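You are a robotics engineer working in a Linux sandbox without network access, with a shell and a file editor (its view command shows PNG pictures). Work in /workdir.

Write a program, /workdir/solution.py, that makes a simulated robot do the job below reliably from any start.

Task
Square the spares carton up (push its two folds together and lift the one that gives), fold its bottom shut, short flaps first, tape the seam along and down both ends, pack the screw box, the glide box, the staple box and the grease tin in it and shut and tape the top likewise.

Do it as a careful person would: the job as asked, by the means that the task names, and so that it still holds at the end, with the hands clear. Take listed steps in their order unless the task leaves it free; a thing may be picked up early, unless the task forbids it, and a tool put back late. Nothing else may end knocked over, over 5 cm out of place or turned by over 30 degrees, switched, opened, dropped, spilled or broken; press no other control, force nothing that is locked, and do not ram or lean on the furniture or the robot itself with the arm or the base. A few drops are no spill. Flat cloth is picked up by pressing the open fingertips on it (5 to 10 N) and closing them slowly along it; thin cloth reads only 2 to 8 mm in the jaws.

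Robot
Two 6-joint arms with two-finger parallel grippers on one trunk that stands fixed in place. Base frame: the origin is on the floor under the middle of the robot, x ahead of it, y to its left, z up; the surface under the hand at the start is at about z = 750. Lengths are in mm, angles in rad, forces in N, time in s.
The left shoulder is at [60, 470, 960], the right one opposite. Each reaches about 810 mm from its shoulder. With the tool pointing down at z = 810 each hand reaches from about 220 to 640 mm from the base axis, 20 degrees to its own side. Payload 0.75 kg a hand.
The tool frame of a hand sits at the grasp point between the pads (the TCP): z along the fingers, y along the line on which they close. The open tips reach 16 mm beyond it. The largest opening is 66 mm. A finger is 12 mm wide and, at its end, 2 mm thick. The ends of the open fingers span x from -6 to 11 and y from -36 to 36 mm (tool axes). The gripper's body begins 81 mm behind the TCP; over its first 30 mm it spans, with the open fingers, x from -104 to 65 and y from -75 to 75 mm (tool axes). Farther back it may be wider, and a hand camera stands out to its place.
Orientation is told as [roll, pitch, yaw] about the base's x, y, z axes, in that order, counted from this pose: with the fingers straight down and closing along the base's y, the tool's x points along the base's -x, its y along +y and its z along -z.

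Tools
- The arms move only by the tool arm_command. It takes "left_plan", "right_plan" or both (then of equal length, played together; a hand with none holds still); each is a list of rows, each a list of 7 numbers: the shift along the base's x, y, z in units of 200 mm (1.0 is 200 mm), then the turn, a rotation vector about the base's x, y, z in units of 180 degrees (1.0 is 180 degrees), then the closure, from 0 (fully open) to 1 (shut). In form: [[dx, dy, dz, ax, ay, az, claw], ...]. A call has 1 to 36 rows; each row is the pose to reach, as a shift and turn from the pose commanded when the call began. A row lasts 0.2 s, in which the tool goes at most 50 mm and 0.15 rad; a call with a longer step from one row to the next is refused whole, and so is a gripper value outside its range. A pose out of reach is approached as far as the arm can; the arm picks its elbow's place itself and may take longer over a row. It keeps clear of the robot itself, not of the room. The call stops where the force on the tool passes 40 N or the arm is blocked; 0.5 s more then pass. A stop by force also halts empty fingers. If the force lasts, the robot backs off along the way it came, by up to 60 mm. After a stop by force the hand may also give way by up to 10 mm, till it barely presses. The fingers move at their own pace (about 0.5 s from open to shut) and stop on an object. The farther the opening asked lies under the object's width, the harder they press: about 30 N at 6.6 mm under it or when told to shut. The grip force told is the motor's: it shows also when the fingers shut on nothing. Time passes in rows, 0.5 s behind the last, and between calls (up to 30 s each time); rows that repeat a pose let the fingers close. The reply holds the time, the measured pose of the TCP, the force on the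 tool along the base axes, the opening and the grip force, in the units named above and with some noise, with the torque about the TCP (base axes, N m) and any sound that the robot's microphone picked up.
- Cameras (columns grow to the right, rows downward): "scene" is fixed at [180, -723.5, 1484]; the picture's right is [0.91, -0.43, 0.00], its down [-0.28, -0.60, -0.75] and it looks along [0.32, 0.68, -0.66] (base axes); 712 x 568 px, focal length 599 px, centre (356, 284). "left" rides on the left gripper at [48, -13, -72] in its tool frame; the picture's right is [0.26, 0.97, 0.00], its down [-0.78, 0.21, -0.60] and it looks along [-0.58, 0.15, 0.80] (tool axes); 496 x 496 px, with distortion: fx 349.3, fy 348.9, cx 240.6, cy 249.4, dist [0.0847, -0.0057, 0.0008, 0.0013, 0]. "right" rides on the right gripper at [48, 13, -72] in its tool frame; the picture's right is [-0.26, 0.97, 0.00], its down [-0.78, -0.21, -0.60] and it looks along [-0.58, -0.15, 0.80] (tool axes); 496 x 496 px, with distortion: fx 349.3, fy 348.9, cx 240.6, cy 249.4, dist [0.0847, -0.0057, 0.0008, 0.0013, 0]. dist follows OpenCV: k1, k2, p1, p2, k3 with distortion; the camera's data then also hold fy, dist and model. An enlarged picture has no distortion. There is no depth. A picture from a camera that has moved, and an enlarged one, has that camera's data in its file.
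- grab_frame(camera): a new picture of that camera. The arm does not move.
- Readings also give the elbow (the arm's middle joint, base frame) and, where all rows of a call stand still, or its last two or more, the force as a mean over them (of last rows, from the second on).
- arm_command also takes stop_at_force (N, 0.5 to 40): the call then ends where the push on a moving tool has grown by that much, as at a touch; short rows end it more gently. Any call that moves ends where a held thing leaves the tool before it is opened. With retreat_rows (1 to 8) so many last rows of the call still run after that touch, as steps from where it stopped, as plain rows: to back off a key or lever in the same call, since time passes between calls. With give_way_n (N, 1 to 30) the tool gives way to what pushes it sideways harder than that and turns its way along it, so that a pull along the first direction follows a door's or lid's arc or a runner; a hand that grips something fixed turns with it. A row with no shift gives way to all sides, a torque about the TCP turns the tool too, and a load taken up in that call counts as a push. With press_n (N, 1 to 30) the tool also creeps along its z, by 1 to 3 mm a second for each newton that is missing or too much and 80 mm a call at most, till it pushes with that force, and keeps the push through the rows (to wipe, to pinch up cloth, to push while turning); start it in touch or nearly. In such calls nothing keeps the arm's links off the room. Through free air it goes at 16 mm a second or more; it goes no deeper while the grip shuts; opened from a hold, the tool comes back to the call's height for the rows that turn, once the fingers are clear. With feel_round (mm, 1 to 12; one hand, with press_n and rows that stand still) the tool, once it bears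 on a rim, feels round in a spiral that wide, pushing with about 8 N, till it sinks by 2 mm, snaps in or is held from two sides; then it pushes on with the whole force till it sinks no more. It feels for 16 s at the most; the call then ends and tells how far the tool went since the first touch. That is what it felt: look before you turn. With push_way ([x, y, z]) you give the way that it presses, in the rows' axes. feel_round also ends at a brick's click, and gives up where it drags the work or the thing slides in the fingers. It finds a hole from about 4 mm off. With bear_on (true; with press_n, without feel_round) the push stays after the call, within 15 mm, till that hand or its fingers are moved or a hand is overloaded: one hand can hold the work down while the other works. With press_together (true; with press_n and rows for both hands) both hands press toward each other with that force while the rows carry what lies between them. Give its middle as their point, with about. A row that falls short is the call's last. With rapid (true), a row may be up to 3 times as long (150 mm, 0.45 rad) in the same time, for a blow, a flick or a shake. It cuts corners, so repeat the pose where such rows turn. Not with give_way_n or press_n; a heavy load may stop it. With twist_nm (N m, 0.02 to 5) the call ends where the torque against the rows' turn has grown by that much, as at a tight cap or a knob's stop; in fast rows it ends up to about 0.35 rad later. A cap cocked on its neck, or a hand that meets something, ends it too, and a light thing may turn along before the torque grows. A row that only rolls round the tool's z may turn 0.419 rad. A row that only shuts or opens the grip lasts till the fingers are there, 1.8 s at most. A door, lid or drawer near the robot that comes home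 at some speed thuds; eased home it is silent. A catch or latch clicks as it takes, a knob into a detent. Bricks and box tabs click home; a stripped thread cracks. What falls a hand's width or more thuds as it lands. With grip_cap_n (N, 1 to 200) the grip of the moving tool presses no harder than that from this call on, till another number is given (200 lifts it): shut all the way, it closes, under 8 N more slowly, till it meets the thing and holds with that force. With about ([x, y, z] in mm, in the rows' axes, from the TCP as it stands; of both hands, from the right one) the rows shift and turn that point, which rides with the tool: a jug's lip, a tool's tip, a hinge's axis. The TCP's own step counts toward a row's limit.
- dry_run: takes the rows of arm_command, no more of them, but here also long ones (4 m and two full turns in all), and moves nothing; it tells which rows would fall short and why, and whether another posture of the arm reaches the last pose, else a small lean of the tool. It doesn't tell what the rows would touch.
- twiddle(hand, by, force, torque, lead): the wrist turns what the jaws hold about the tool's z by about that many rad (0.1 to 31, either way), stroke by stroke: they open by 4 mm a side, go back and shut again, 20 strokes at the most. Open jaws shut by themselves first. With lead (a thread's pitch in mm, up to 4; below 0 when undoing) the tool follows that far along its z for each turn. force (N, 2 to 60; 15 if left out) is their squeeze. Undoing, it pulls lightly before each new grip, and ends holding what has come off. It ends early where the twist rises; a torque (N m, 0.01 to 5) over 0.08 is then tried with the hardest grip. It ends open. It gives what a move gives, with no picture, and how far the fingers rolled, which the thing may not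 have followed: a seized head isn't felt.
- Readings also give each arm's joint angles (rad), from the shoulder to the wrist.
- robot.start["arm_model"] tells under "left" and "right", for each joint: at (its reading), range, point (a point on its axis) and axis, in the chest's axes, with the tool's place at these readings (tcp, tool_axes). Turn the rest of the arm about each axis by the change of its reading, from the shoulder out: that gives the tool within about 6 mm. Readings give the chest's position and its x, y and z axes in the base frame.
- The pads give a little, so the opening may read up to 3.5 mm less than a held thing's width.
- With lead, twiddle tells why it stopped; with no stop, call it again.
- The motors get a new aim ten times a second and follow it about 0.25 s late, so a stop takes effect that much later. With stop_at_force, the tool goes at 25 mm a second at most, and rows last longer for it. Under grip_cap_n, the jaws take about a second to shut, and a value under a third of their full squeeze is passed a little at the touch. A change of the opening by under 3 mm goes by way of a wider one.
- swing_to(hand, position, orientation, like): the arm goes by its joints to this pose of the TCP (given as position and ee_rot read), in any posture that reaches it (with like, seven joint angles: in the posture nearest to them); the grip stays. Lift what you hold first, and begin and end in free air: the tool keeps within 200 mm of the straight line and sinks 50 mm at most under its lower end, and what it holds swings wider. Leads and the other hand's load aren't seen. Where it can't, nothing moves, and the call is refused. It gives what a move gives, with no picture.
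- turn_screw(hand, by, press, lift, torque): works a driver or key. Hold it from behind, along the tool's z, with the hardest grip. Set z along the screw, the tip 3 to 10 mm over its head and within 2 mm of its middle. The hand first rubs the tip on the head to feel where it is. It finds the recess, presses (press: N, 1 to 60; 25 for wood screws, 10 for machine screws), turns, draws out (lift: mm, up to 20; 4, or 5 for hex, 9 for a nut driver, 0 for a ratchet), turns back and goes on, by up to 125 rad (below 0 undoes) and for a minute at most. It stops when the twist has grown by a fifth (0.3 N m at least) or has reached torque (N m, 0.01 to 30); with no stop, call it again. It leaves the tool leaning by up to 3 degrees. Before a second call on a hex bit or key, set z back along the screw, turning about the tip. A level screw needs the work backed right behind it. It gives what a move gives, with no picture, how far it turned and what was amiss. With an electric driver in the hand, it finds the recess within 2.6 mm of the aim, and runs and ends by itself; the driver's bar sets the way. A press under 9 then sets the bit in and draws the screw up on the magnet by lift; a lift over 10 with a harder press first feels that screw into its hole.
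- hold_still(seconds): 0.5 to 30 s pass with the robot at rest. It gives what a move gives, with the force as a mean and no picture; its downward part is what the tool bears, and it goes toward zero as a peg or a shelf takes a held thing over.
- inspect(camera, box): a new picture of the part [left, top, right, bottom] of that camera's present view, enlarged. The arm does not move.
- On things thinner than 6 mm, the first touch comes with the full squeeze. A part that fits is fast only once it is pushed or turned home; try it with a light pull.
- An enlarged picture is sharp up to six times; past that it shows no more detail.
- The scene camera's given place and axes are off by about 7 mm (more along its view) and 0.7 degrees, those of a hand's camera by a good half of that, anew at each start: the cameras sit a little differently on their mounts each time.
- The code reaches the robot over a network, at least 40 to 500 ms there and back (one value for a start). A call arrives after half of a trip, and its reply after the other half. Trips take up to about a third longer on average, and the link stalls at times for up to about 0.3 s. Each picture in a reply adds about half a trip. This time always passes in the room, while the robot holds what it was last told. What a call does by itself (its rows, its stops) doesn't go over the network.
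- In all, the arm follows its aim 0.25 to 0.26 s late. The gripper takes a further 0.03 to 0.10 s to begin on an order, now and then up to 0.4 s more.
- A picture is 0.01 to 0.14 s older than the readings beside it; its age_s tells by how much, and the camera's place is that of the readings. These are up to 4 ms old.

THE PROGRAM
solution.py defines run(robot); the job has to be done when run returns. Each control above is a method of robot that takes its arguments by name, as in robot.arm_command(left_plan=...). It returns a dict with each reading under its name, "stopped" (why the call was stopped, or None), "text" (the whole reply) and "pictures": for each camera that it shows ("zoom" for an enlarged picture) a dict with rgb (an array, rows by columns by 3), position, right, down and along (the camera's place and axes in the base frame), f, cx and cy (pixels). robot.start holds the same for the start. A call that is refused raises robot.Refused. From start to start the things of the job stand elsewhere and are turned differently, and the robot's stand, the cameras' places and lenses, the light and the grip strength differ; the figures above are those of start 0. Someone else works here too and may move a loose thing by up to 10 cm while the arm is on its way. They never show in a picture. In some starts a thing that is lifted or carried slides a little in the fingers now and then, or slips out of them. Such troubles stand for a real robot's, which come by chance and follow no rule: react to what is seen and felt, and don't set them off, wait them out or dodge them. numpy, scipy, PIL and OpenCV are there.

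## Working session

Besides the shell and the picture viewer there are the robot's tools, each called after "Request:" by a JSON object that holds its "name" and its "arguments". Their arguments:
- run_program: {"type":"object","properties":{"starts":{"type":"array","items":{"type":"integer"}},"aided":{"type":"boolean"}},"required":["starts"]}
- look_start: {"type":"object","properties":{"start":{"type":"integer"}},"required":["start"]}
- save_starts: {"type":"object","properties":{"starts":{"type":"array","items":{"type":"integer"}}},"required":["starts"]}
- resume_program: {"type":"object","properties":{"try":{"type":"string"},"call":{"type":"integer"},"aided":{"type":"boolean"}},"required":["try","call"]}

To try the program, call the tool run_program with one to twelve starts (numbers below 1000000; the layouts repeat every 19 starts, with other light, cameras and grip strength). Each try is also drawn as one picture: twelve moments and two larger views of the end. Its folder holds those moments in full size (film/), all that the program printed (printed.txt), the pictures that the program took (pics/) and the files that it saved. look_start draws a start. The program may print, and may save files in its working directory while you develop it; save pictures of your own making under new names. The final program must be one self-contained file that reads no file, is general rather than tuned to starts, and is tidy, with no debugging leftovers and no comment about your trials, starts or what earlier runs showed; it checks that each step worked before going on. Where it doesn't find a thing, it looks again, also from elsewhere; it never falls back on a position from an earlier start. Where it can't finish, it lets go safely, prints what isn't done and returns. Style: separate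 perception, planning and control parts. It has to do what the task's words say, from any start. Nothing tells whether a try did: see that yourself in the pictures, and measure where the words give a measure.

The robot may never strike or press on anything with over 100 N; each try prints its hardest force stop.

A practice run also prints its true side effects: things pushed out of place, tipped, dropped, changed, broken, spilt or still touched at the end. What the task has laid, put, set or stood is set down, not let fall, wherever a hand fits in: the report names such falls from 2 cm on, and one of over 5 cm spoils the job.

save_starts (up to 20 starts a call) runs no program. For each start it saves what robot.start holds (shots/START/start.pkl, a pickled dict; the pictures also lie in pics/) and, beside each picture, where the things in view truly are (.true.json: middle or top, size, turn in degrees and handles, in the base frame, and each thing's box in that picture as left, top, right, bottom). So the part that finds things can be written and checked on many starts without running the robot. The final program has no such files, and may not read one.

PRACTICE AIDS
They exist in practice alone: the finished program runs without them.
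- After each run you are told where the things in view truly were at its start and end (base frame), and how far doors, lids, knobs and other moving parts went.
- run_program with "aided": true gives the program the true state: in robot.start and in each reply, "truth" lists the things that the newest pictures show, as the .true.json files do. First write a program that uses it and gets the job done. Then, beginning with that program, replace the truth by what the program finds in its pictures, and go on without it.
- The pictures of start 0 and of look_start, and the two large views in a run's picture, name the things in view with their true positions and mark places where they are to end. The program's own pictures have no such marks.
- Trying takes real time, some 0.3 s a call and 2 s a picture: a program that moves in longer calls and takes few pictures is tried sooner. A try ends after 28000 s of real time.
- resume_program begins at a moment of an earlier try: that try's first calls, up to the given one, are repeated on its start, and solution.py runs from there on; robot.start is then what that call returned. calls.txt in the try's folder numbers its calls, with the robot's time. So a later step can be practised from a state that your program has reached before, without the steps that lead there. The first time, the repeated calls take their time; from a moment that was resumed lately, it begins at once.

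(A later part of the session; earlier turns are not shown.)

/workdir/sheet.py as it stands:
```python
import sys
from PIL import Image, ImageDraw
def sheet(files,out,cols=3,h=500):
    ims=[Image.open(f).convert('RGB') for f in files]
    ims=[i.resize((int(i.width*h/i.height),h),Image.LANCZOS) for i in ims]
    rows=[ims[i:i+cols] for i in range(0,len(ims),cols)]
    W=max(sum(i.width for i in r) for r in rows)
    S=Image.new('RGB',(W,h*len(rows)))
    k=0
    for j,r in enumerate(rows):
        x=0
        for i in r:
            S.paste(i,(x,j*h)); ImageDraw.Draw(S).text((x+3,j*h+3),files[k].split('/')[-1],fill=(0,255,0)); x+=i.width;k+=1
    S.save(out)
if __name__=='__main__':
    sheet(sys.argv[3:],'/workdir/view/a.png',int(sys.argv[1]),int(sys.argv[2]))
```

Request:
{"name": "run_program", "arguments": {"starts": [4]}}

```text
start 4: the program ran to its end; ended at 43 s after 14 calls; force stops 1, the hardest at 54 N; side effects: none; picture: runs/003_start4/film.png
truly, at the start (base frame, mm): spares carton middle [407.0, -150.0, 752.0], turned -100.0 degrees; screw box middle [355.0, 193.0, 771.0], turned -11.0 degrees; spares carton inside top [365.0, -143.0, 828.0], turned -100.0 degrees; glide box middle [465.0, 278.0, 781.0], turned -11.0 degrees; staple box middle [446.0, 178.0, 768.0], turned -11.0 degrees; grease tin middle [375.0, 296.0, 774.0], turned -11.0 degrees; picking tray middle [410.0, 236.0, 757.0], turned -11.0 degrees; spares carton left bottom flap middle [332.0, -101.0, 758.0], turned to 0.0 degrees (shut 90.0, open 0.0); spares carton front bottom flap middle [322.0, -135.0, 752.0], turned to 0.0 degrees (shut 90.0, open 0.0); spares carton left wall middle [413.0, -116.0, 758.0], turned to 2.0 degrees (shut 90.0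, open 0.0); spares carton left top flap middle [494.0, -131.0, 758.0], turned to 0.0 degrees (shut 90.0, open 0.0); spares carton back bottom flap middle [295.0, -282.0, 761.0], turned to 0.0 degrees (shut 90.0, open 0.0); spares carton front top flap middle [492.0, -166.0, 752.0], turned to 0.0 degrees (shut 90.0, open 0.0); spares carton back wall middle [379.0, -298.0, 761.0], turned to 178.0 degrees (shut 90.0, open 0.0); spares carton right bottom flap middle [292.0, -317.0, 754.0], turned to -0.0 degrees (shut 90.0, open 0.0); spares carton right wall middle [373.0, -332.0, 754.0], turned to 2.0 degrees (shut 90.0, open 0.0)
truly, at the end (base frame, mm): spares carton middle [407.0, -150.0, 752.0], turned -100.0 degrees; screw box middle [355.0, 193.0, 771.0], turned -11.0 degrees; spares carton inside top [365.0, -143.0, 828.0], turned -100.0 degrees; glide box middle [465.0, 278.0, 781.0], turned -11.0 degrees; staple box middle [446.0, 178.0, 768.0], turned -11.0 degrees; grease tin middle [375.0, 296.0, 774.0], turned -11.0 degrees; spares carton right wall middle [373.0, -332.0, 754.0], turned to 2.0 degrees (shut 90.0, open 0.0); spares carton right bottom flap middle [292.0, -317.0, 754.0], turned to -0.0 degrees (shut 90.0, open 0.0); spares carton back wall middle [379.0, -298.0, 761.0], turned to 178.0 degrees (shut 90.0, open 0.0); spares carton right top flap middle [454.0, -347.0, 754.0], turned to -0.0 degrees (shut 90.0, open 0.0); spares carton back bottom flap middle [295.0, -282.0, 761.0], turned to 0.0 degrees (shut 90.0, open 0.0); spares carton back top flap middle [464.0, -313.0, 761.0], turned to 0.0 degrees (shut 90.0, open 0.0); red tape gun middle [457.0, -580.0, 779.0], turned 1.0 degrees; picking tray middle [410.0, 236.0, 757.0],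 turned -11.0 degrees; spares carton front bottom flap middle [322.0, -135.0, 752.0], turned to 0.0 degrees (shut 90.0, open 0.0); spares carton front top flap middle [492.0, -166.0, 752.0], turned to 0.0 degrees (shut 90.0, open 0.0)
truly, parts that move: spares carton left bottom flap turns from 90 (shut) to 0 (open) degrees: 0 at the start, 0 to 0 on the way, 0 at the end; spares carton front bottom flap turns from 90 (shut) to 0 (open) degrees: 0 at the start, 0 to 0 on the way, 0 at the end; spares carton left wall turns from 90 (shut) to 0 (open) degrees: 2 at the start, 2 to 2 on the way, 2 at the end; spares carton left top flap turns from 90 (shut) to 0 (open) degrees: 0 at the start, 0 to 0 on the way, 0 at the end; spares carton back bottom flap turns from 90 (shut) to 0 (open) degrees: 0 at the start, 0 to 0 on the way, 0 at the end; spares carton front top flap turns from 90 (shut) to 0 (open) degrees: 0 at the start, 0 to 0 on the way, 0 at the end; spares carton back wall turns from 90 (shut) to 0 (open) degrees: 178 at the start, 178 to 178 on the way, 178 at the end; spares carton right bottom flap turns from 90 (shut) to 0 (open) degrees: -0 at the start, -0 to -0 on the way, -0 at the end
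orce: 0.0 | left_joint angles: [0.899, 0.25, 0.0, 1.463, 0.002, 1.445, 0.894] | left_elbow: [141.8, 367.1, 1234.5] | right_position: [330.6, -448.7, 766.0] | right_ee_rot: [0.0, 0.0, -0.709] | right_ft_force: [2.2, 1.0, 8.5] | right_moment: [0.05, 0.32, -0.1] | right_opening: 0.9 | right_finger_force: 3.8 | right_joint angles: [0.079, 0.267, 0.0, 2.409, 0.0, 0.468, 0.787] | right_elbow: [197.2, -458.0, 1235.6] | right joints allow a turn about the tool's z of: [2.269, -3.84] | chest position: [-0.2, 0.2, 960.0] | chest axes: [[1.0, 0.0, 0.0002], [0.0, 1.0, -0.0002], [-0.0002, 0.0002, 1.0]] | stops so far: 1, the hardest at 54 N | stopped in row 8 (right hand): the force on the tool passed its limit at []
15.092763185501099
>> t: 21.7 | left_position: [324.9, 136.6, 994.2] | left_ee_rot: [0.01, 0.01, -0.004] | left_ft_force: [0.7, -0.3, 0.6] | left_mean force: [0.26, 0.14, -0.39] | left_moment: [-0.02, 0.0, 0.0] | left_opening: 65.9 | left_finger_force: 0.1 | left_joint angles: [0.899, 0.25, 0.0, 1.463, 0.002, 1.445, 0.894] | left_elbow: [141.8, 367.1, 1234.5] | right_position: [324.7, -449.5, 812.3] | right_ee_rot: [-0.008, 0.005, -0.705] | right_ft_force: [-1.2, 0.8, -7.0] | right_mean force: [-0.81, 0.43, -5.75] | right_moment: [0.08, -0.22, -0.06] | right_opening: 0.1 | right_finger_force: 0.1 | right_joint angles: [0.079, 0.098, 0.0, 2.405, -0.003, 0.649, 0.785] | right_elbow: [147.0, -463.4, 1253.3] | right joints allow a turn about the tool's z of: [2.269, -3.84] | chest position: [0.0, -0.0, 960.0] | chest axes: [[1.0, 0.0, 0.0], [0.0, 1.0, 0.0], [0.0, 0.0, 1.0]] | stops so far: 1, the hardest at 54 N []
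>> t: 42.5 | left_position: [324.8, 136.5, 994.2] | left_ee_rot: [0.01, 0.01, -0.005] | left_ft_force: [1.0, 0.0, -0.7] | left_mean force: [-0.03, 0.13, -0.13] | left_moment: [-0.03, 0.01, 0.02] | left_opening: 65.9 | left_finger_force: 0.0 | left_joint angles: [0.899, 0.25, 0.0, 1.463, 0.002, 1.445, 0.894] | left_elbow: [141.8, 367.1, 1234.5] | right_position: [327.8, -449.7, 814.6] | right_ee_rot: [-0.004, -0.002, -0.705] | right_ft_force: [1.2, 0.5, -3.8] | right_mean force: [0.96, 0.35, -5.01] | right_moment: [0.01, -0.08, -0.05] | right_opening: 0.1 | right_finger_force: 0.0 | right_joint angles: [0.077, 0.093, 0.0, 2.398, -0.005, 0.651, 0.785] | right_elbow: [150.1, -464.5, 1253.0] | chest position: [0.0, -0.0, 960.0] | chest axes: [[1.0, 0.0, 0.0], [0.0, 1.0, 0.0], [0.0, 0.0, 1.0]] | stops so far: 1, the hardest at 54 N []
28.848666667938232
```

```bash
cd /workdir; d=$(ls -d runs/* | tail -1); cat $d/printed.txt | sed 's/left_[^|]*| //g'; ls $d/pics
```

```text
>> t: 2.2 | right_position: [477.2, -600.2, 924.2] | right_ee_rot: [0.007, 0.612, -0.003] | right_ft_force: [-16.1, 3.4, -1.9] | right_moment: [0.02, -0.22, 0.02] | right_opening: 66.0 | right_finger_force: 0.1 | right_joint angles: [-0.243, 0.771, 0.0, 0.953, -0.145, 2.014, -0.26] | right_elbow: [304.3, -530.4, 1131.5] | chest position: [0.0, -0.0, 960.0] | chest axes: [[1.0, -0.0001, 0.0], [0.0001, 1.0, 0.0], [0.0, 0.0, 1.0]] []
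1.7795205116271973
2.812879800796509
>> t: 4.0 | right_position: [519.1, -578.4, 921.0] | right_ee_rot: [-0.004, 0.593, 0.009] | right_ft_force: [-27.2, 4.3, -6.7] | right_moment: [-0.42, -1.75, 0.26] | right_opening: 66.0 | right_finger_force: 0.1 | right_joint angles: [-0.185, 0.965, 0.0, 0.588, -0.134, 2.168, -0.239] | right_elbow: [336.0, -521.8, 1080.3] | right hand out of reach, approached as far as the arm can: row 2 (row 2: joint 5 at its end (1 is at the shoulder); short by 48.0 mm and 0.0 rad) | right joints allow a turn about the tool's z of: [3.142, -2.793] | chest position: [0.0, -0.0, 960.0] | chest axes: [[1.0, 0.0, 0.0] []
3.6154134273529053 ['stopped', 'text', 't', 'left_position', 'left_ee_rot', 'left_ft_force', 'left_moment', 'left_opening', 'left_finger_force', 'left_joint angles', 'left_elbow', 'right_position', 'right_ee_rot', 'right_ft_force', 'right_moment', 'right_opening', 'right_finger_force', 'right_joint angles', 'right_elbow', 'right hand out of reach, approached as far as the arm can', "right joints allow a turn about the tool's z of", 'chest position', 'chest axes', 'pictures']
>> right hand would fall short: row 1 (row 1: joint 5 at its end (1 is at the shoulder); short by 399.0 mm and 0.0 rad; no clear posture reaches the last pose from here) []
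>> t: 7.8 | right_position: [328.5, -450.9, 845.0] | right_ee_rot: [-0.019, 0.016, -0.693] | right_ft_force: [8.7, 0.3, -2.4] | right_moment: [-0.07, 0.22, 0.09] | right_opening: 66.0 | right_finger_force: 0.0 | right_joint angles: [0.073, 0.016, 0.0, 2.351, -0.003, 0.801, 0.768] | right_elbow: [124.0, -463.5, 1256.7] | chest position: [0.0, -0.0, 960.0] | chest axes: [[1.0, 0.0, 0.0], [0.0, 1.0, 0.0], [0.0, 0.0, 1.0]] []
6.545283317565918
>> t: 13.0 | right_position: [329.4, -450.4, 766.1] | right_ee_rot: [-0.002, 0.005, -0.703] | right_ft_force: [1.4, 0.5, 3.2] | right_moment: [-0.02, -0.07, 0.02] | right_opening: 0.0 | right_finger_force: 26.2 | right_joint angles: [0.072, 0.267, 0.0, 2.409, 0.005, 0.471, 0.77] | right_elbow: [192.7, -460.0, 1236.4] | right joints allow a turn about the tool's z of: [2.269, -3.84] | chest position: [-0.1, 0.1, 960.0] | chest axes: [[1.0, 0.0, 0.0001], [0.0, 1.0, -0.0001], [-0.0001, 0.0001, 1.0]] | stopped in row 10 (right hand): the force on the tool changed by as much as was asked; the commanded po []
10.644710063934326
>> t: 14.8 | right_position: [329.4, -450.2, 766.2] | right_ee_rot: [-0.005, 0.003, -0.703] | right_ft_force: [4.8, 1.7, -2.5] | right_mean force: [4.02, 0.71, -1.0] | right_moment: [0.05, 0.04, -0.04] | right_opening: 0.0 | right_finger_force: 26.4 | right_joint angles: [0.073, 0.265, 0.0, 2.409, -0.002, 0.471, 0.777] | right_elbow: [192.7, -460.0, 1236.4] | chest position: [0.0, -0.0, 960.0] | chest axes: [[1.0, 0.0, 0.0], [0.0, 1.0, 0.0], [0.0, 0.0, 1.0]] []
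>> t: 16.2 | right_position: [329.2, -450.3, 766.2] | right_ee_rot: [-0.005, 0.003, -0.702] | right_ft_force: [4.2, 0.3, -1.0] | right_mean force: [4.21, 0.64, -1.83] | right_moment: [0.08, -0.05, -0.06] | right_opening: 0.0 | right_finger_force: 25.4 | right_joint angles: [0.073, 0.265, 0.0, 2.41, -0.002, 0.471, 0.777] | right_elbow: [192.7, -460.0, 1236.4] | right joints allow a turn about the tool's z of: [2.269, -3.84] | chest position: [0.0, -0.0, 960.0] | chest axes: [[1.0, 0.0, 0.0], [0.0, 1.0, 0.0], [0.0, 0.0, 1.0]] []
>> t: 17.7 | right_position: [322.7, -450.5, 811.3] | right_ee_rot: [-0.019, 0.018, -0.705] | right_ft_force: [0.4, -0.2, -7.1] | right_mean force: [-1.05, -0.45, -6.08] | right_moment: [0.12, -0.2, -0.07] | right_opening: 0.0 | right_finger_force: 25.7 | right_joint angles: [0.075, 0.103, 0.0, 2.402, -0.002, 0.661, 0.778] | right_elbow: [148.9, -462.5, 1252.2] | right joints allow a turn about the tool's z of: [2.269, -3.84] | chest position: [0.0, -0.0, 960.0] | chest axes: [[1.0, 0.0, 0.0], [0.0, 1.0, 0.0], [0.0, 0.0, 1.0]] []
>> t: 20.3 | right_position: [330.6, -448.7, 766.0] | right_ee_rot: [0.0, 0.0, -0.709] | right_ft_force: [2.2, 1.0, 8.5] | right_moment: [0.05, 0.32, -0.1] | right_opening: 0.9 | right_finger_force: 3.8 | right_joint angles: [0.079, 0.267, 0.0, 2.409, 0.0, 0.468, 0.787] | right_elbow: [197.2, -458.0, 1235.6] | right joints allow a turn about the tool's z of: [2.269, -3.84] | chest position: [-0.2, 0.2, 960.0] | chest axes: [[1.0, 0.0, 0.0002], [0.0, 1.0, -0.0002], [-0.0002, 0.0002, 1.0]] | stops so far: 1, the hardest at 54 N | stopped in row 8 (right hand): the force on the tool passed its limit at []
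15.092763185501099
>> t: 21.7 | right_position: [324.7, -449.5, 812.3] | right_ee_rot: [-0.008, 0.005, -0.705] | right_ft_force: [-1.2, 0.8, -7.0] | right_mean force: [-0.81, 0.43, -5.75] | right_moment: [0.08, -0.22, -0.06] | right_opening: 0.1 | right_finger_force: 0.1 | right_joint angles: [0.079, 0.098, 0.0, 2.405, -0.003, 0.649, 0.785] | right_elbow: [147.0, -463.4, 1253.3] | right joints allow a turn about the tool's z of: [2.269, -3.84] | chest position: [0.0, -0.0, 960.0] | chest axes: [[1.0, 0.0, 0.0], [0.0, 1.0, 0.0], [0.0, 0.0, 1.0]] | stops so far: 1, the hardest at 54 N []
>> t: 42.5 | right_position: [327.8, -449.7, 814.6] | right_ee_rot: [-0.004, -0.002, -0.705] | right_ft_force: [1.2, 0.5, -3.8] | right_mean force: [0.96, 0.35, -5.01] | right_moment: [0.01, -0.08, -0.05] | right_opening: 0.1 | right_finger_force: 0.0 | right_joint angles: [0.077, 0.093, 0.0, 2.398, -0.005, 0.651, 0.785] | right_elbow: [150.1, -464.5, 1253.0] | chest position: [0.0, -0.0, 960.0] | chest axes: [[1.0, 0.0, 0.0], [0.0, 1.0, 0.0], [0.0, 0.0, 1.0]] | stops so far: 1, the hardest at 54 N []
28.848666667938232
000_left.json
000_left.png
000_right.json
000_right.png
000_scene.json
000_scene.png
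002_right.json
002_right.png
004_zoom.json
004_zoom.png
008_right.json
008_right.png
```

```bash
cd /workdir; d=$(ls -d runs/* | tail -1); python3 sheet.py 3 600 $d/pics/002_right.png $d/pics/004_zoom.png $d/pics/008_right.png; cat $d/calls.txt; cat $d/pics/004_zoom.json
```

```text
1 2.2 s swing_to
2 2.5 s grab_frame
3 4.0 s arm_command
4 4.3 s inspect
5 4.8 s dry_run
6 7.8 s swing_to
7 8.2 s grab_frame
8 13.0 s arm_command
9 14.8 s hold_still
10 16.2 s arm_command
11 17.7 s arm_command
12 20.3 s arm_command
13 21.7 s arm_command
14 42.5 s hold_still
{"position": [519.3, -565.8, 1007.6], "right": [0.2011, 0.9687, -0.1455], "down": [0.979, -0.1939, 0.0625], "along": [0.0324, -0.155, -0.9874], "f": 675.7, "cx": 230.7, "cy": 359.2, "age_s": 0.121}
```

View /workdir/view/a.png

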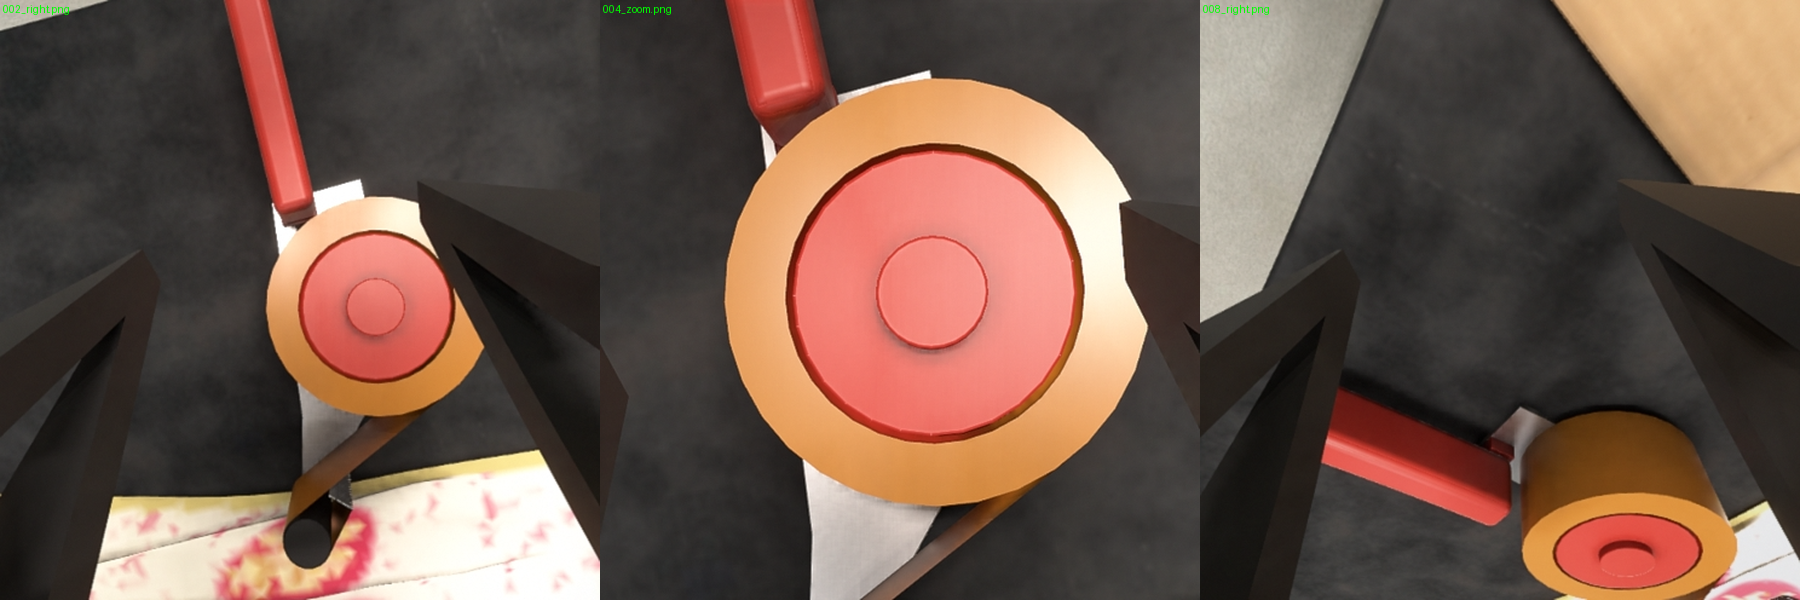

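```bash
mkdir -p /workdir/dev; cd /workdir; cat > dev/core.py <<'E'
import math
import numpy as np
import cv2
from scipy.spatial.transform import Rotation

X, Y, Z = np.eye(3)
TABLE = 750.0
TOOL_DOWN = np.diag([-1.0, 1.0, -1.0])
SIDES = ('left', 'right')


def vec(*a):
    return np.array(a, float)


def unit(v):
    return np.asarray(v, float) / np.linalg.norm(v)


def turn(axis, degrees):
    return Rotation.from_rotvec(unit(axis) * math.radians(degrees)).as_matrix()


def rotvec(R):
    return Rotation.from_matrix(R).as_rotvec()


def aim(z, y):
    """Tool axes with the fingers along z that close as nearly along y as they can."""
    z = unit(z)
    x = unit(np.cross(y, z))
    return np.column_stack([x, np.cross(z, x), z])


class Pose:
    def __init__(self, p=(0, 0, 0), R=np.eye(3)):
        self.p, self.R = np.array(p, float), np.array(R, float)

    def __matmul__(self, other):
        if isinstance(other, Pose):
            return Pose(self.p + self.R @ other.p, self.R @ other.R)
        return np.asarray(other, float) @ self.R.T + self.p

    def __add__(self, shift):
        return Pose(self.p + shift, self.R)

    def inv(self):
        return Pose(-self.R.T @ self.p, self.R.T)

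    def turned(self, axis, degrees, about):
        Q = turn(axis, degrees)
        return Pose(about + Q @ (self.p - about), Q @ self.R)

    def toward(self, other, s):
        Q = Rotation.from_rotvec(s * rotvec(other.R @ self.R.T)).as_matrix()
        return Pose(self.p + s * (other.p - self.p), Q @ self.R)

    def gap(self, other):
        return np.linalg.norm(other.p - self.p), np.linalg.norm(rotvec(other.R @ self.R.T))


def tips_at(point, R):
    """The tool pose that has the middle of the fingertips at this point."""
    return Pose(np.asarray(point, float) - 16 * R[:, 2], R)


class Arms:
    """Keeps the commanded poses and turns way points into rows."""

    def __init__(self, robot):
        self.robot = robot
        self.last = robot.start
        self.cmd = {s: self.pose(s) for s in SIDES}
        self.claw = {s: 0.0 if self.last[s + '_opening'] > 60 else 1.0 for s in SIDES}

    def pose(self, side):
        R = Rotation.from_euler('xyz', self.last[side + '_ee_rot']).as_matrix() @ TOOL_DOWN
        return Pose(self.last[side + '_position'], R)

    def opening(self, side):
        return self.last[side + '_opening']

    def force(self, side):
        return np.array(self.last.get(side + '_mean force', self.last[side + '_ft_force']))

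    def joints(self, side):
        return np.array(self.last[side + '_joint angles'])

    def swing(self, side, pose, like=None):
        angles = Rotation.from_matrix(pose.R @ TOOL_DOWN).as_euler('xyz')
        extra = {} if like is None else {'like': [float(q) for q in like]}
        self.last = self.robot.swing_to(hand=side, position=pose.p.tolist(), orientation=angles.tolist(), **extra)
        self.cmd[side] = self.pose(side) if self.last['stopped'] else pose
        return not self.last['stopped']

    def move(self, left=None, right=None, step=35.0, twist=0.12, claw=None, hold=0, **options):
        """Both hands pass their way points together. Returns False where the call was stopped."""
        ways = {s: [w] if isinstance(w, Pose) else list(w) for s, w in zip(SIDES, (left, right)) if w is not None}
        self.claw.update(claw or {})
        for s in claw or {}:
            ways.setdefault(s, [self.cmd[s]])
        count = max(len(w) for w in ways.values())
        ways = {s: [self.cmd[s]] + w + w[-1:] * (count - len(w)) for s, w in ways.items()}
        rows = {s: [] for s in ways}
        for i in range(count):
            gaps = [w[i].gap(w[i + 1]) for w in ways.values()]
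            n = max(1, math.ceil(max(max(d / step, a / twist) for d, a in gaps)))
            for s, w in ways.items():
                rows[s] += [w[i].toward(w[i + 1], (k + 1) / n) for k in range(n)]
        for r in rows.values():
            r += r[-1:] * hold
        total, at = len(next(iter(rows.values()))), 0
        while at < total:
            n = min(36, total - at)
            for s, r in rows.items():
                n = next((k for k in range(1, n) if self.cmd[s].gap(r[at + k])[1] > 2.9), n)
            plans = {s + '_plan': [self._row(s, q) for q in r[at:at + n]] for s, r in rows.items()}
            self.last = self.robot.arm_command(**plans, **options)
            at += n
            short = any('out of reach' in key for key in self.last)
            for s, r in rows.items():
                self.cmd[s] = self.pose(s) if self.last['stopped'] or short else r[at - 1]
            if self.last['stopped'] or short:
                return False
        return True

    def _row(self, side, pose):
        base = self.cmd[side]
        return [*((pose.p - base.p) / 200).tolist(), *(rotvec(pose.R @ base.R.T) / math.pi).tolist(), self.claw[side]]

    def go(self, side, way, **options):
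        return self.move(**{side: way}, **options)

    def grip(self, side, closure, **options):
        return self.move(claw={side: closure}, **options)
E
cat > dev/dbg.py <<'E'

LOG = open('log.txt', 'w')
def log(*a):
    print(*a, file=LOG, flush=True)
def r1(v):
    return np.round(np.asarray(v, float), 1).tolist()
def note(A, tag, sides=SIDES):
    r = A.last
    s = '%s t=%.1f' % (tag, r['t'])
    for h in sides:
        m = A.pose(h)
        s += ' | %s p=%s e=%s a=%s F=%s o=%.1f/%.0f' % (h[0], r1(m.p), r1(m.p - A.cmd[h].p), r1(np.degrees(rotvec(m.R @ A.cmd[h].R.T))), r1(A.force(h)), A.opening(h), r[h + '_finger_force'])
    ex = [l for l in r['text'].split('\n') if not l.startswith(('t:', 'left_', 'right_', 'chest', 'left joints', 'right joints', 'stops so'))]
    log(s, *ex)
TRUTH = {}
def snap(A, tag='', cam='scene', box=None):
    r = A.robot.grab_frame(camera=cam) if box is None else A.robot.inspect(camera=cam, box=[int(b) for b in box])
    pic = r['pictures'][cam if box is None else 'zoom']
    snap.n = getattr(snap, 'n', 0) + 1
    cv2.imwrite('v%02d_%s.jpg' % (snap.n, tag), pic['rgb'][:, :, ::-1], [1, 92])
    now = {t['name'].replace('spares carton ', ''): t for t in r.get('truth', [])}
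    TRUTH.update(now)
    s = ' '.join('%s=%d' % (''.join(w[0] for w in n.split()), t['now']) for n, t in sorted(now.items()) if 'now' in t)
    for n in ('spares carton', 'red tape gun'):
        if n in now: s += ' | %s %s yaw %s tilt %s' % (n, now[n]['centre'], now[n]['yaw'], now[n]['tilt'])
    log('  snap', snap.n, tag, s)
    return pic
def around(A, p, r, cam='scene'):
    c = A.robot.start['pictures'][cam] if cam in A.robot.start.get('pictures', {}) else around.cam
    d = np.array(p, float) - c['position']
    z = d @ c['along']
    u, v, k = c['cx'] + c['f'] * (d @ c['right']) / z, c['cy'] + c['f'] * (d @ c['down']) / z, c['f'] * r / z
    return [max(0, u - k), max(0, v - k * .8), min(712, u + k), min(568, v + k * .8)]
def begin(robot):
    A = Arms(robot)
    TRUTH.update({t['name'].replace('spares carton ', ''): t for t in robot.start.get('truth', [])})
    if 'scene' not in robot.start.get('pictures', {}):
        around.cam = snap(A, 'begin')
    return A
E
cat > b.sh <<'E'
#!/bin/bash
# build an experiment: b.sh file...
cd /workdir; cat dev/core.py dev/dbg.py "$@" > solution.py; python3 -m py_compile solution.py
E
cat > v.sh <<'E'
#!/bin/bash
# v.sh cols height [glob] : log and sheet of the last run
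cd /workdir; d=${D:-$(ls -d runs/* | tail -1)}; echo $d; cat $d/log.txt | cut -c1-${W:-330}; tail -n 8 $d/printed.txt | cut -c1-300
f=$(ls $d/${3:-v*}.jpg 2>/dev/null); [ -n "$f" ] && python3 sheet.py ${1:-4} ${2:-380} $f; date
E
chmod +x b.sh v.sh
cat > dev/e1.py <<'E'
def run(robot):
    A = begin(robot)
    c = TRUTH['spares carton']
    C = Pose([c['centre'][0], c['centre'][1], TABLE], turn(Z, c['yaw']))
    u, v = C.R[:, 0], C.R[:, 1]
    RL = turn(v, -30) @ aim(-Z, -u) ; RR = turn(v, 30) @ aim(-Z, -u)
    log(RL, RR)
    L = lambda a, z: tips_at(C @ vec(a, 0, z), RL)
    R = lambda a, z: tips_at(C @ vec(a, 0, z), RR)
    A.move(L(-135, 60), R(285, 60), claw={'left': 1, 'right': 1}, hold=2); note(A, 'over')
    snap(A, 'over'); snap(A, 'lh', box=around(A, A.pose('left').p + 70 * Z, 170)); snap(A, 'rh', box=around(A, A.pose('right').p + 70 * Z, 170))
    A.go('left', L(-135, -10), stop_at_force=6, step=6); note(A, 'ltouch')
    zl = (C.inv() @ (A.pose('left') @ vec(0, 0, 16)))[2]
    A.go('right', R(285, -10), stop_at_force=6, step=6); note(A, 'rtouch')
    zr = (C.inv() @ (A.pose('right') @ vec(0, 0, 16)))[2]
    snap(A, 'l', 'left'); snap(A, 'r', 'right')
    A.move(L(-113, zl + 1), R(262, zr + 2), step=6); note(A, 'in'); snap(A, 'in')
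    A.move(L(-113, zl + 1), R(250, zr + 2), step=6); note(A, 'in2'); snap(A, 'in2')
    for a in (15, 30, 50, 70, 90):
        t = math.radians(a)
        A.go('right', R(110 + 142 * math.cos(t), zr + 142 * math.sin(t)), step=10); note(A, 'a%d' % a); snap(A, 'a%d' % a)
    A.go('right', A.cmd['right'] + 80 * u); note(A, 'off'); snap(A, 'off')
E
./b.sh dev/e1.py
```

```text
(no output)
```

Request:
{"name": "run_program", "arguments": {"starts": [17], "aided": true}}

```text
start 17: the program ran to its end; ended at 31 s after 24 calls; force stops 0; side effects: carton left is still touched; order glides is still touched; picture: runs/004_start17/film.png
truly, at the start (base frame, mm): spares carton middle [379.0, -100.0, 752.0], turned -90.0 degrees; screw box middle [328.0, 226.0, 771.0], turned -90.0 degrees; spares carton inside top [337.0, -100.0, 828.0], turned -90.0 degrees; glide box middle [432.0, 134.0, 781.0], turned -90.0 degrees; staple box middle [330.0, 134.0, 768.0], turned -90.0 degrees; grease tin middle [432.0, 226.0, 774.0], turned -90.0 degrees; picking tray middle [380.0, 180.0, 757.0], turned -90.0 degrees; spares carton left bottom flap middle [297.0, -65.0, 758.0], turned to 0.0 degrees (shut 90.0, open 0.0); spares carton front bottom flap middle [293.0, -100.0, 752.0], turned to 0.0 degrees (shut 90.0, open 0.0); spares carton left wall middle [379.0, -65.0, 758.0], turned to 2.0 degrees (shut 90.0, open 0.0); spares carton back bottom flap middle [293.0, -250.0, 761.0], turned to 0.0 degrees (shut 90.0, open 0.0); spares carton back wall middle [379.0, -250.0, 761.0], turned to 178.0 degrees (shut 90.0, open 0.0); spares carton left top flap middle [462.0, -65.0, 758.0], turned to 0.0 degrees (shut 90.0, open 0.0); spares carton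 right bottom flap middle [297.0, -285.0, 754.0], turned to -0.0 degrees (shut 90.0, open 0.0); spares carton front top flap middle [466.0, -100.0, 752.0], turned to 0.0 degrees (shut 90.0, open 0.0); screw middle [586.0, 24.0, 821.0], turned -90.0 degrees
truly, at the end (base frame, mm): spares carton middle [380.0, -94.0, 752.0], turned -90.0 degrees; screw box middle [328.0, 226.0, 771.0], turned -90.0 degrees; spares carton inside top [338.0, -94.0, 828.0], turned -90.0 degrees; glide box middle [435.0, 132.0, 781.0], turned -88.0 degrees; staple box middle [330.0, 134.0, 768.0], turned -90.0 degrees; grease tin middle [432.0, 226.0, 774.0], turned -90.0 degrees; spares carton left wall middle [380.0, -59.0, 758.0], turned to 2.0 degrees (shut 90.0, open 0.0); spares carton left top flap middle [462.0, -59.0, 758.0], turned to 0.0 degrees (shut 90.0, open 0.0); spares carton left bottom flap middle [297.0, -59.0, 758.0], turned to 0.0 degrees (shut 90.0, open 0.0); spares carton front top flap middle [466.0, -94.0, 752.0], turned to 0.0 degrees (shut 90.0, open 0.0); spares carton front bottom flap middle [293.0, -94.0, 752.0], turned to 0.0 degrees (shut 90.0, open 0.0); spares carton back wall middle [380.0, -244.0, 761.0], turned to 178.0 degrees (shut 90.0, open 0.0); picking tray middle [380.0, 180.0, 757.0], turned -90.0 degrees; spares carton right bottom flap middle [297.0, -279.0, 754.0], turned to -0.0 degrees (shut 90.0, open 0.0); spares carton back top flap middle [466.0, -244.0, 761.0], turned to 0.0 degrees (shut 90.0, open 0.0); spares carton back bottom flap middle [293.0, -244.0, 761.0], turned to 0.0 degrees (shut 90.0, open 0.0)
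truly, parts that move: spares carton left bottom flap turns from 90 (shut) to 0 (open) degrees: 0 at the start, 0 to 0 on the way, 0 at the end; spares carton front bottom flap turns from 90 (shut) to 0 (open) degrees: 0 at the start, 0 to 0 on the way, 0 at the end; spares carton left wall turns from 90 (shut) to 0 (open) degrees: 2 at the start, 2 to 2 on the way, 2 at the end; spares carton back bottom flap turns from 90 (shut) to 0 (open) degrees: 0 at the start, 0 to 0 on the way, 0 at the end; spares carton back wall turns from 90 (shut) to 0 (open) degrees: 178 at the start, 178 to 178 on the way, 178 at the end; spares carton left top flap turns from 90 (shut) to 0 (open) degrees: 0 at the start, 0 to 0 on the way, 0 at the end; spares carton right bottom flap turns from 90 (shut) to 0 (open) degrees: -0 at the start, -0 to -0 on the way, -0 at the end; spares carton front top flap turns from 90 (shut) to 0 (open) degrees: 0 at the start, 0 to 0 on the way, 0 at the end
```

```bash
cd /workdir; ./v.sh 4 380
```

```text
runs/004_start17
[[-1.00000000e+00 -1.92296269e-16  1.11022302e-16]
 [-2.22044605e-16  8.66025404e-01 -5.00000000e-01]
 [ 0.00000000e+00 -5.00000000e-01 -8.66025404e-01]] [[-1.00000000e+00 -1.92296269e-16 -1.11022302e-16]
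 [-2.22044605e-16  8.66025404e-01  5.00000000e-01]
 [ 0.00000000e+00  5.00000000e-01 -8.66025404e-01]]
over t=3.6 | l p=[373.3, 46.7, 821.2] e=[-5.7, 3.7, -2.7] a=[0.4, 0.4, 0.3] F=[-6.4, 6.1, 2.5] o=0.2/22 | r p=[375.6, -394.3, 829.3] e=[-3.4, -1.3, 5.4] a=[0.6, 0.2, -0.2] F=[-7.4, 0.6, 1.6] o=0.0/22
  snap 1 over bbf=0 btf=0 bw=178 fbf=0 lbf=0 ltf=0 lw=2 rbf=0 | spares carton [379.0, -100.0, 752.0] yaw -90.0 tilt 0 | red tape gun [409.0, -530.0, 779.0] yaw 0.0 tilt 0
  snap 2 lh bbf=0 btf=0 bw=178 fbf=0 lbf=0 ltf=0 lw=2 rbf=0 | spares carton [379.0, -100.0, 752.0] yaw -90.0 tilt 0 | red tape gun [409.0, -530.0, 779.0] yaw 0.0 tilt 0
  snap 3 rh bbf=0 btf=0 bw=178 fbf=0 lbf=0 ltf=0 lw=2 rbf=0 | spares carton [379.0, -100.0, 752.0] yaw -90.0 tilt 0 | red tape gun [409.0, -530.0, 779.0] yaw 0.0 tilt 0
ltouch t=8.8 | l p=[374.9, 45.3, 763.9] e=[0.0, 0.0, 0.0] a=[0.0, 0.0, 0.0] F=[-2.0, 0.6, -1.5] o=0.2/21 | r p=[376.6, -394.3, 829.4] e=[-2.4, -1.3, 5.5] a=[0.7, 0.2, -0.2] F=[0.0, 0.6, -0.9] o=0.0/22 stopped in row 12 (left hand): the force on the tool changed by as much as was asked; the commanded pose now lies on the row's li
rtouch t=12.9 | l p=[374.7, 45.6, 763.9] e=[-0.2, 0.3, 0.0] a=[-0.0, 0.1, 0.0] F=[-0.6, 0.3, 0.9] o=0.2/21 | r p=[376.6, -394.1, 763.7] e=[0.0, 0.0, 0.0] a=[0.0, 0.0, 0.0] F=[-1.0, 0.7, 0.4] o=0.0/22 stopped in row 12 (right hand): the force on the tool changed by as much as was asked; the commanded pose now lies on the row's li
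  snap 4 l bbf=0 bw=178 fbf=0 ftf=0 lbf=0 ltf=0 lw=2 rbf=0 | spares carton [379.0, -100.0, 752.0] yaw -90.0 tilt 0 | red tape gun [409.0, -530.0, 779.0] yaw 0.0 tilt 0
  snap 5 r bbf=0 bw=178 ftf=0 lbf=0 ltf=0 lw=2 rbf=0 rw=2 | spares carton [379.0, -100.0, 752.0] yaw -90.0 tilt 0 | red tape gun [409.0, -530.0, 779.0] yaw 0.0 tilt 0
in t=15.6 | l p=[380.2, 22.5, 767.9] e=[1.2, 1.5, 3.0] a=[-0.1, -0.1, 0.6] F=[-7.8, 8.0, 4.0] o=0.2/22 | r p=[376.5, -376.8, 763.7] e=[-2.5, -6.8, -2.1] a=[-0.1, 0.9, -0.6] F=[-4.2, -7.5, 4.6] o=0.0/22
  snap 6 in bbf=0 bw=178 fbf=0 ftf=0 lbf=0 ltf=0 lw=2 rbf=0 rw=2 | spares carton [379.0, -100.0, 752.0] yaw -90.0 tilt 0 | red tape gun [409.0, -530.0, 779.0] yaw 0.0 tilt 0
in2 t=17.4 | l p=[380.6, 21.6, 768.1] e=[1.6, 0.6, 3.2] a=[-0.1, -0.1, 0.5] F=[-7.5, 7.4, 4.0] o=0.2/21 | r p=[376.9, -361.1, 763.7] e=[-2.1, -3.1, -2.1] a=[-0.4, 0.3, 0.2] F=[0.3, -1.4, -2.1] o=0.0/22
  snap 7 in2 bbf=0 btf=0 bw=178 fbf=0 ftf=0 lbf=0 ltf=0 lw=2 rbf=0 rw=2 | spares carton [380.0, -97.0, 752.0] yaw -90.0 tilt 0
a15 t=19.4 | l p=[380.6, 21.3, 768.1] e=[1.6, 0.3, 3.2] a=[-0.1, -0.1, 0.5] F=[-7.3, 6.9, 3.4] o=0.2/22 | r p=[376.8, -356.2, 795.0] e=[-2.2, -1.0, -5.6] a=[-0.5, 0.7, -0.1] F=[3.1, 0.9, -7.1] o=0.0/22
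  snap 8 a15 bbf=0 btf=0 bw=178 fbf=0 ftf=0 lbf=0 ltf=0 lw=2 rbf=0 rw=2 | spares carton [380.0, -94.0, 752.0] yaw -90.0 tilt 0
a30 t=21.6 | l p=[380.7, 21.1, 768.1] e=[1.7, 0.1, 3.2] a=[-0.1, -0.1, 0.5] F=[-4.9, 5.8, 3.3] o=0.2/21 | r p=[375.8, -342.4, 827.2] e=[-3.2, -1.4, -7.6] a=[-0.6, 1.0, -0.1] F=[-1.1, 0.0, -6.0] o=0.0/22
  snap 9 a30 bbf=0 btf=0 bw=178 fbf=0 ftf=0 lbf=0 ltf=0 lw=2 rbf=0 rw=2 | spares carton [380.0, -94.0, 752.0] yaw -90.0 tilt 0
a50 t=23.9 | l p=[380.6, 20.8, 768.1] e=[1.6, -0.2, 3.2] a=[-0.1, -0.1, 0.5] F=[-6.3, 5.1, 2.8] o=0.2/21 | r p=[375.9, -310.8, 864.0] e=[-3.1, -1.5, -8.6] a=[-0.7, 1.1, -0.1] F=[-0.5, 0.1, -7.0] o=0.0/22
  snap 10 a50 bbf=0 btf=0 bw=178 fbf=0 ftf=0 lbf=0 ltf=0 lw=2 rbf=0 rw=2 | spares carton [380.0, -94.0, 752.0] yaw -90.0 tilt 0
a70 t=26.2 | l p=[380.7, 20.6, 768.1] e=[1.7, -0.4, 3.2] a=[-0.1, -0.1, 0.5] F=[-5.1, 4.7, 2.6] o=0.2/22 | r p=[376.0, -269.5, 887.0] e=[-3.0, -2.9, -10.3] a=[-1.0, 1.1, 0.0] F=[0.8, -0.1, -6.9] o=0.0/22
  snap 11 a70 bbf=0 btf=0 bw=178 fbf=0 ftf=0 lbf=0 ltf=0 lw=2 rbf=0 rw=2 | spares carton [380.0, -94.0, 752.0] yaw -90.0 tilt 0
a90 t=28.6 | l p=[380.7, 20.5, 768.1] e=[1.7, -0.5, 3.2] a=[-0.1, -0.1, 0.4] F=[-3.7, 4.0, 3.5] o=0.2/21 | r p=[376.5, -221.9, 904.2] e=[-2.5, -3.9, -1.6] a=[-0.7, 0.2, 0.1] F=[-7.9, -4.6, 0.2] o=0.0/22
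  snap 12 a90 bbf=0 btf=0 bw=178 fbf=0 ftf=0 lbf=0 ltf=0 lw=2 rw=2 | spares carton [380.0, -94.0, 752.0] yaw -90.0 tilt 0
off t=30.4 | l p=[380.7, 20.4, 768.1] e=[1.7, -0.6, 3.2] a=[-0.1, -0.1, 0.4] F=[-3.7, 4.2, 1.5] o=0.2/21 | r p=[381.1, -297.9, 902.3] e=[2.1, 0.1, -3.5] a=[-0.7, 0.3, -0.2] F=[8.8, 2.9, -4.3] o=0.0/22
  snap 13 off btf=0 bw=178 fbf=0 ftf=0 lbf=0 ltf=0 lw=2 rbf=0 rw=2 | spares carton [380.0, -94.0, 752.0] yaw -90.0 tilt 0
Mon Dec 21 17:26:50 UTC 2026
```

View /workdir/view/a.png

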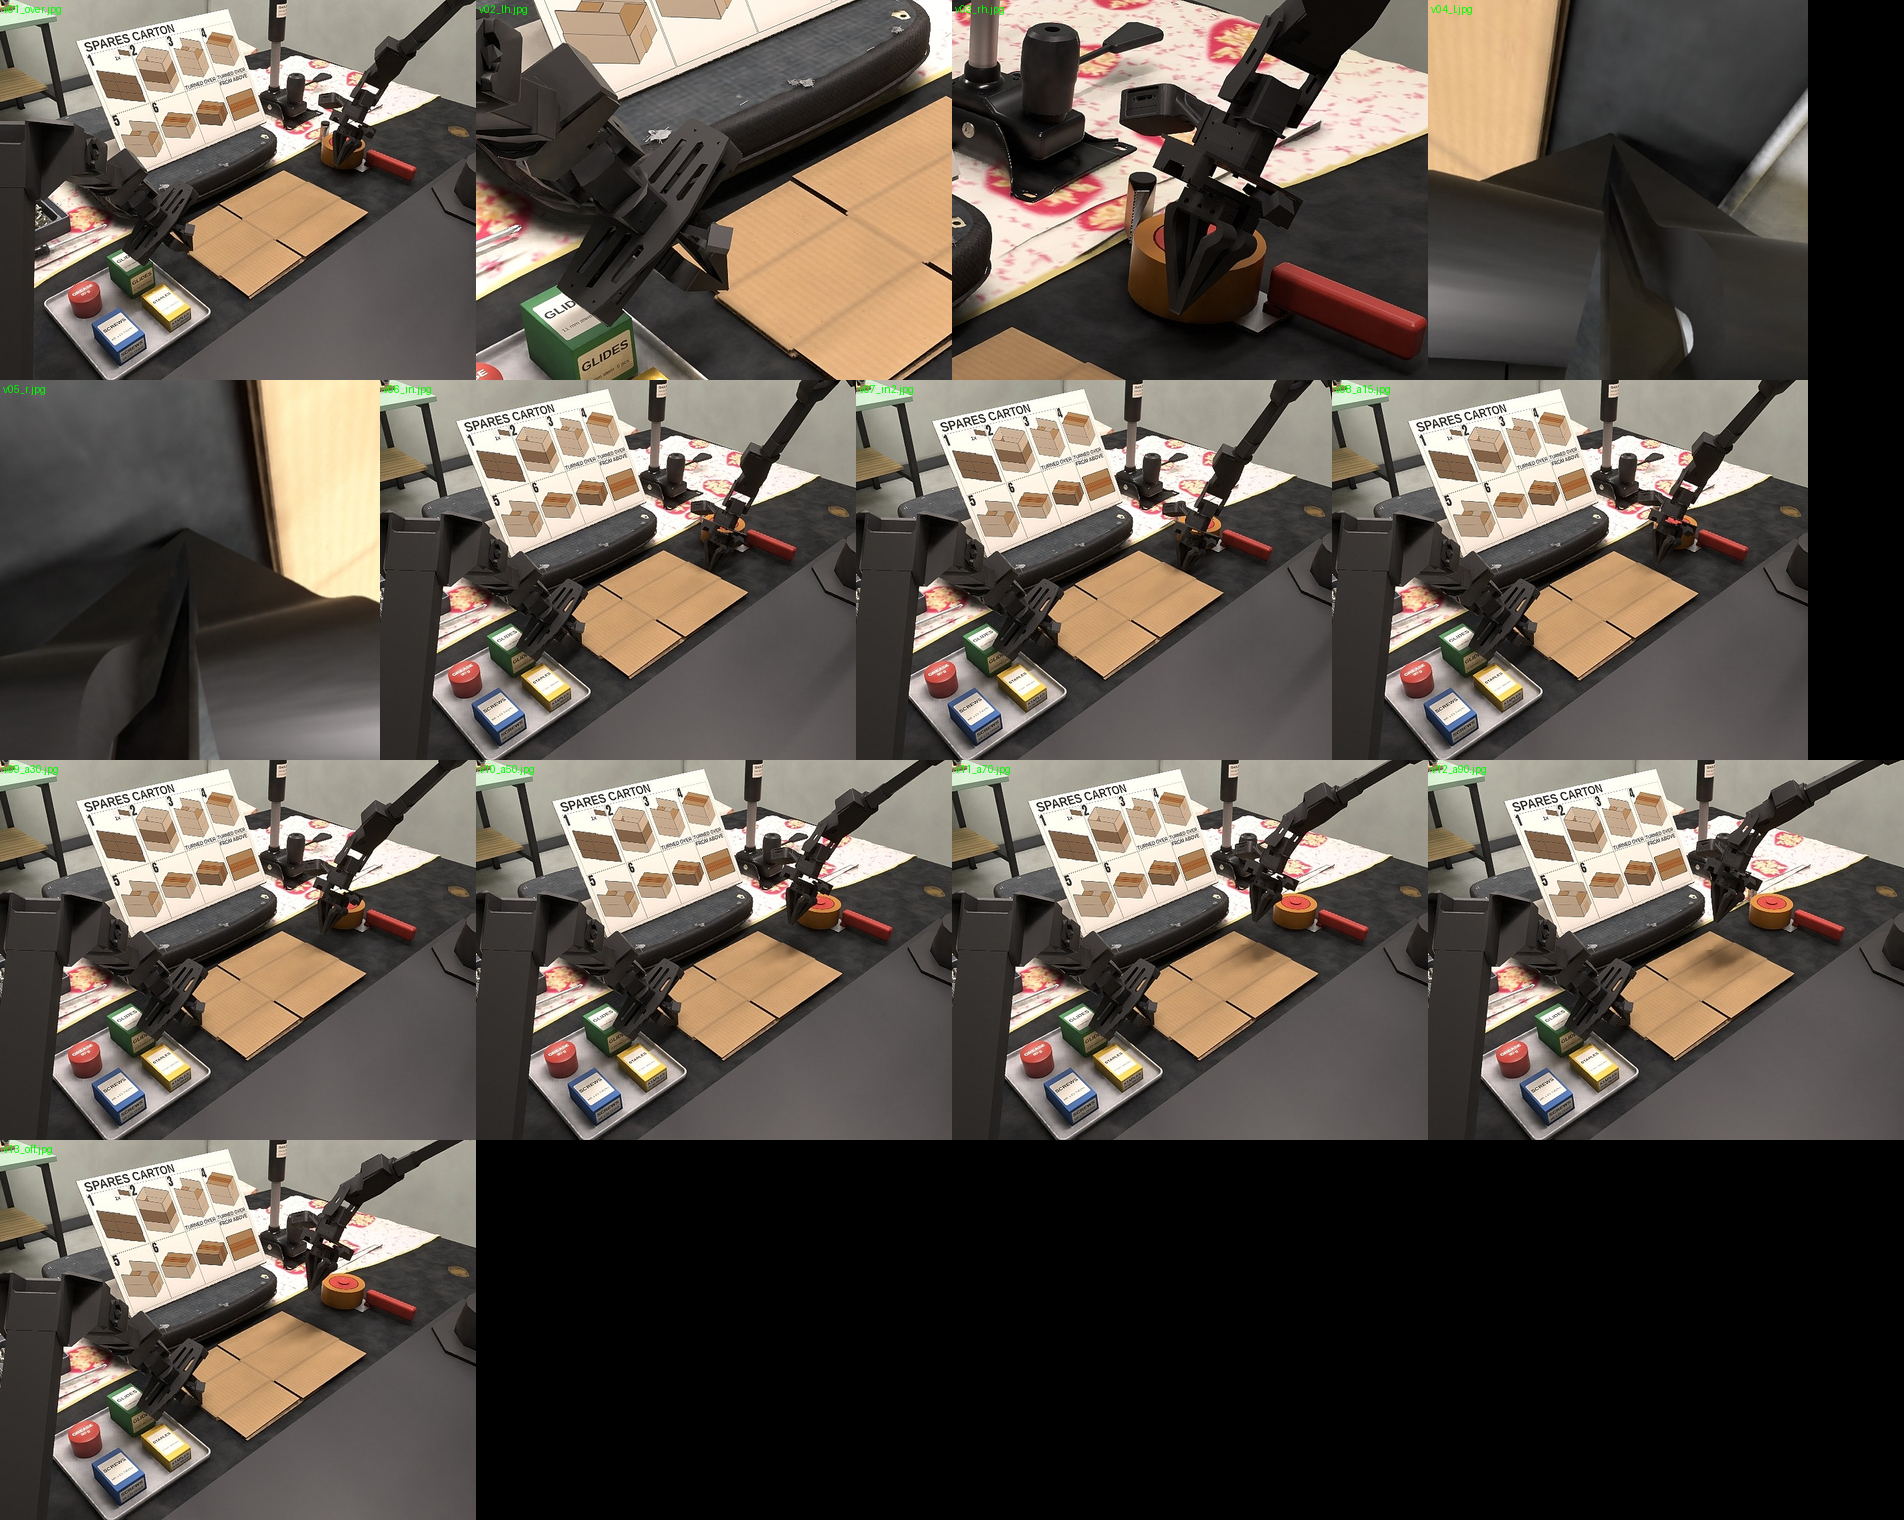

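```bash
cd /workdir; cat > dev/e2.py <<'E'
import pickle
def run(robot):
    A = begin(robot)
    c = robot.start['pictures']['scene']
    A.swing('right', Pose([300,-500,1000], TOOL_DOWN))
    mid = vec(365, 112, 1130)
    w = unit(mid - c['position']); out = []
    z = unit(-Z + w * w[2])
    for k, (yy, cl) in enumerate([(np.cross(z, w), 0), (w, 0), (-np.cross(z, w), 1)]):
        R = aim(z, yy)
        A.swing('left', Pose(mid + 100 * z, R)); A.grip('left', cl, hold=4); note(A, 'p')
        out.append((snap(A, 'g', box=around(A, mid, 175)), A.pose('left').p, A.pose('left').R))
    pickle.dump(out, open('g.pkl', 'wb'))
E
./b.sh dev/e2.py
```

```text
(no output)
```

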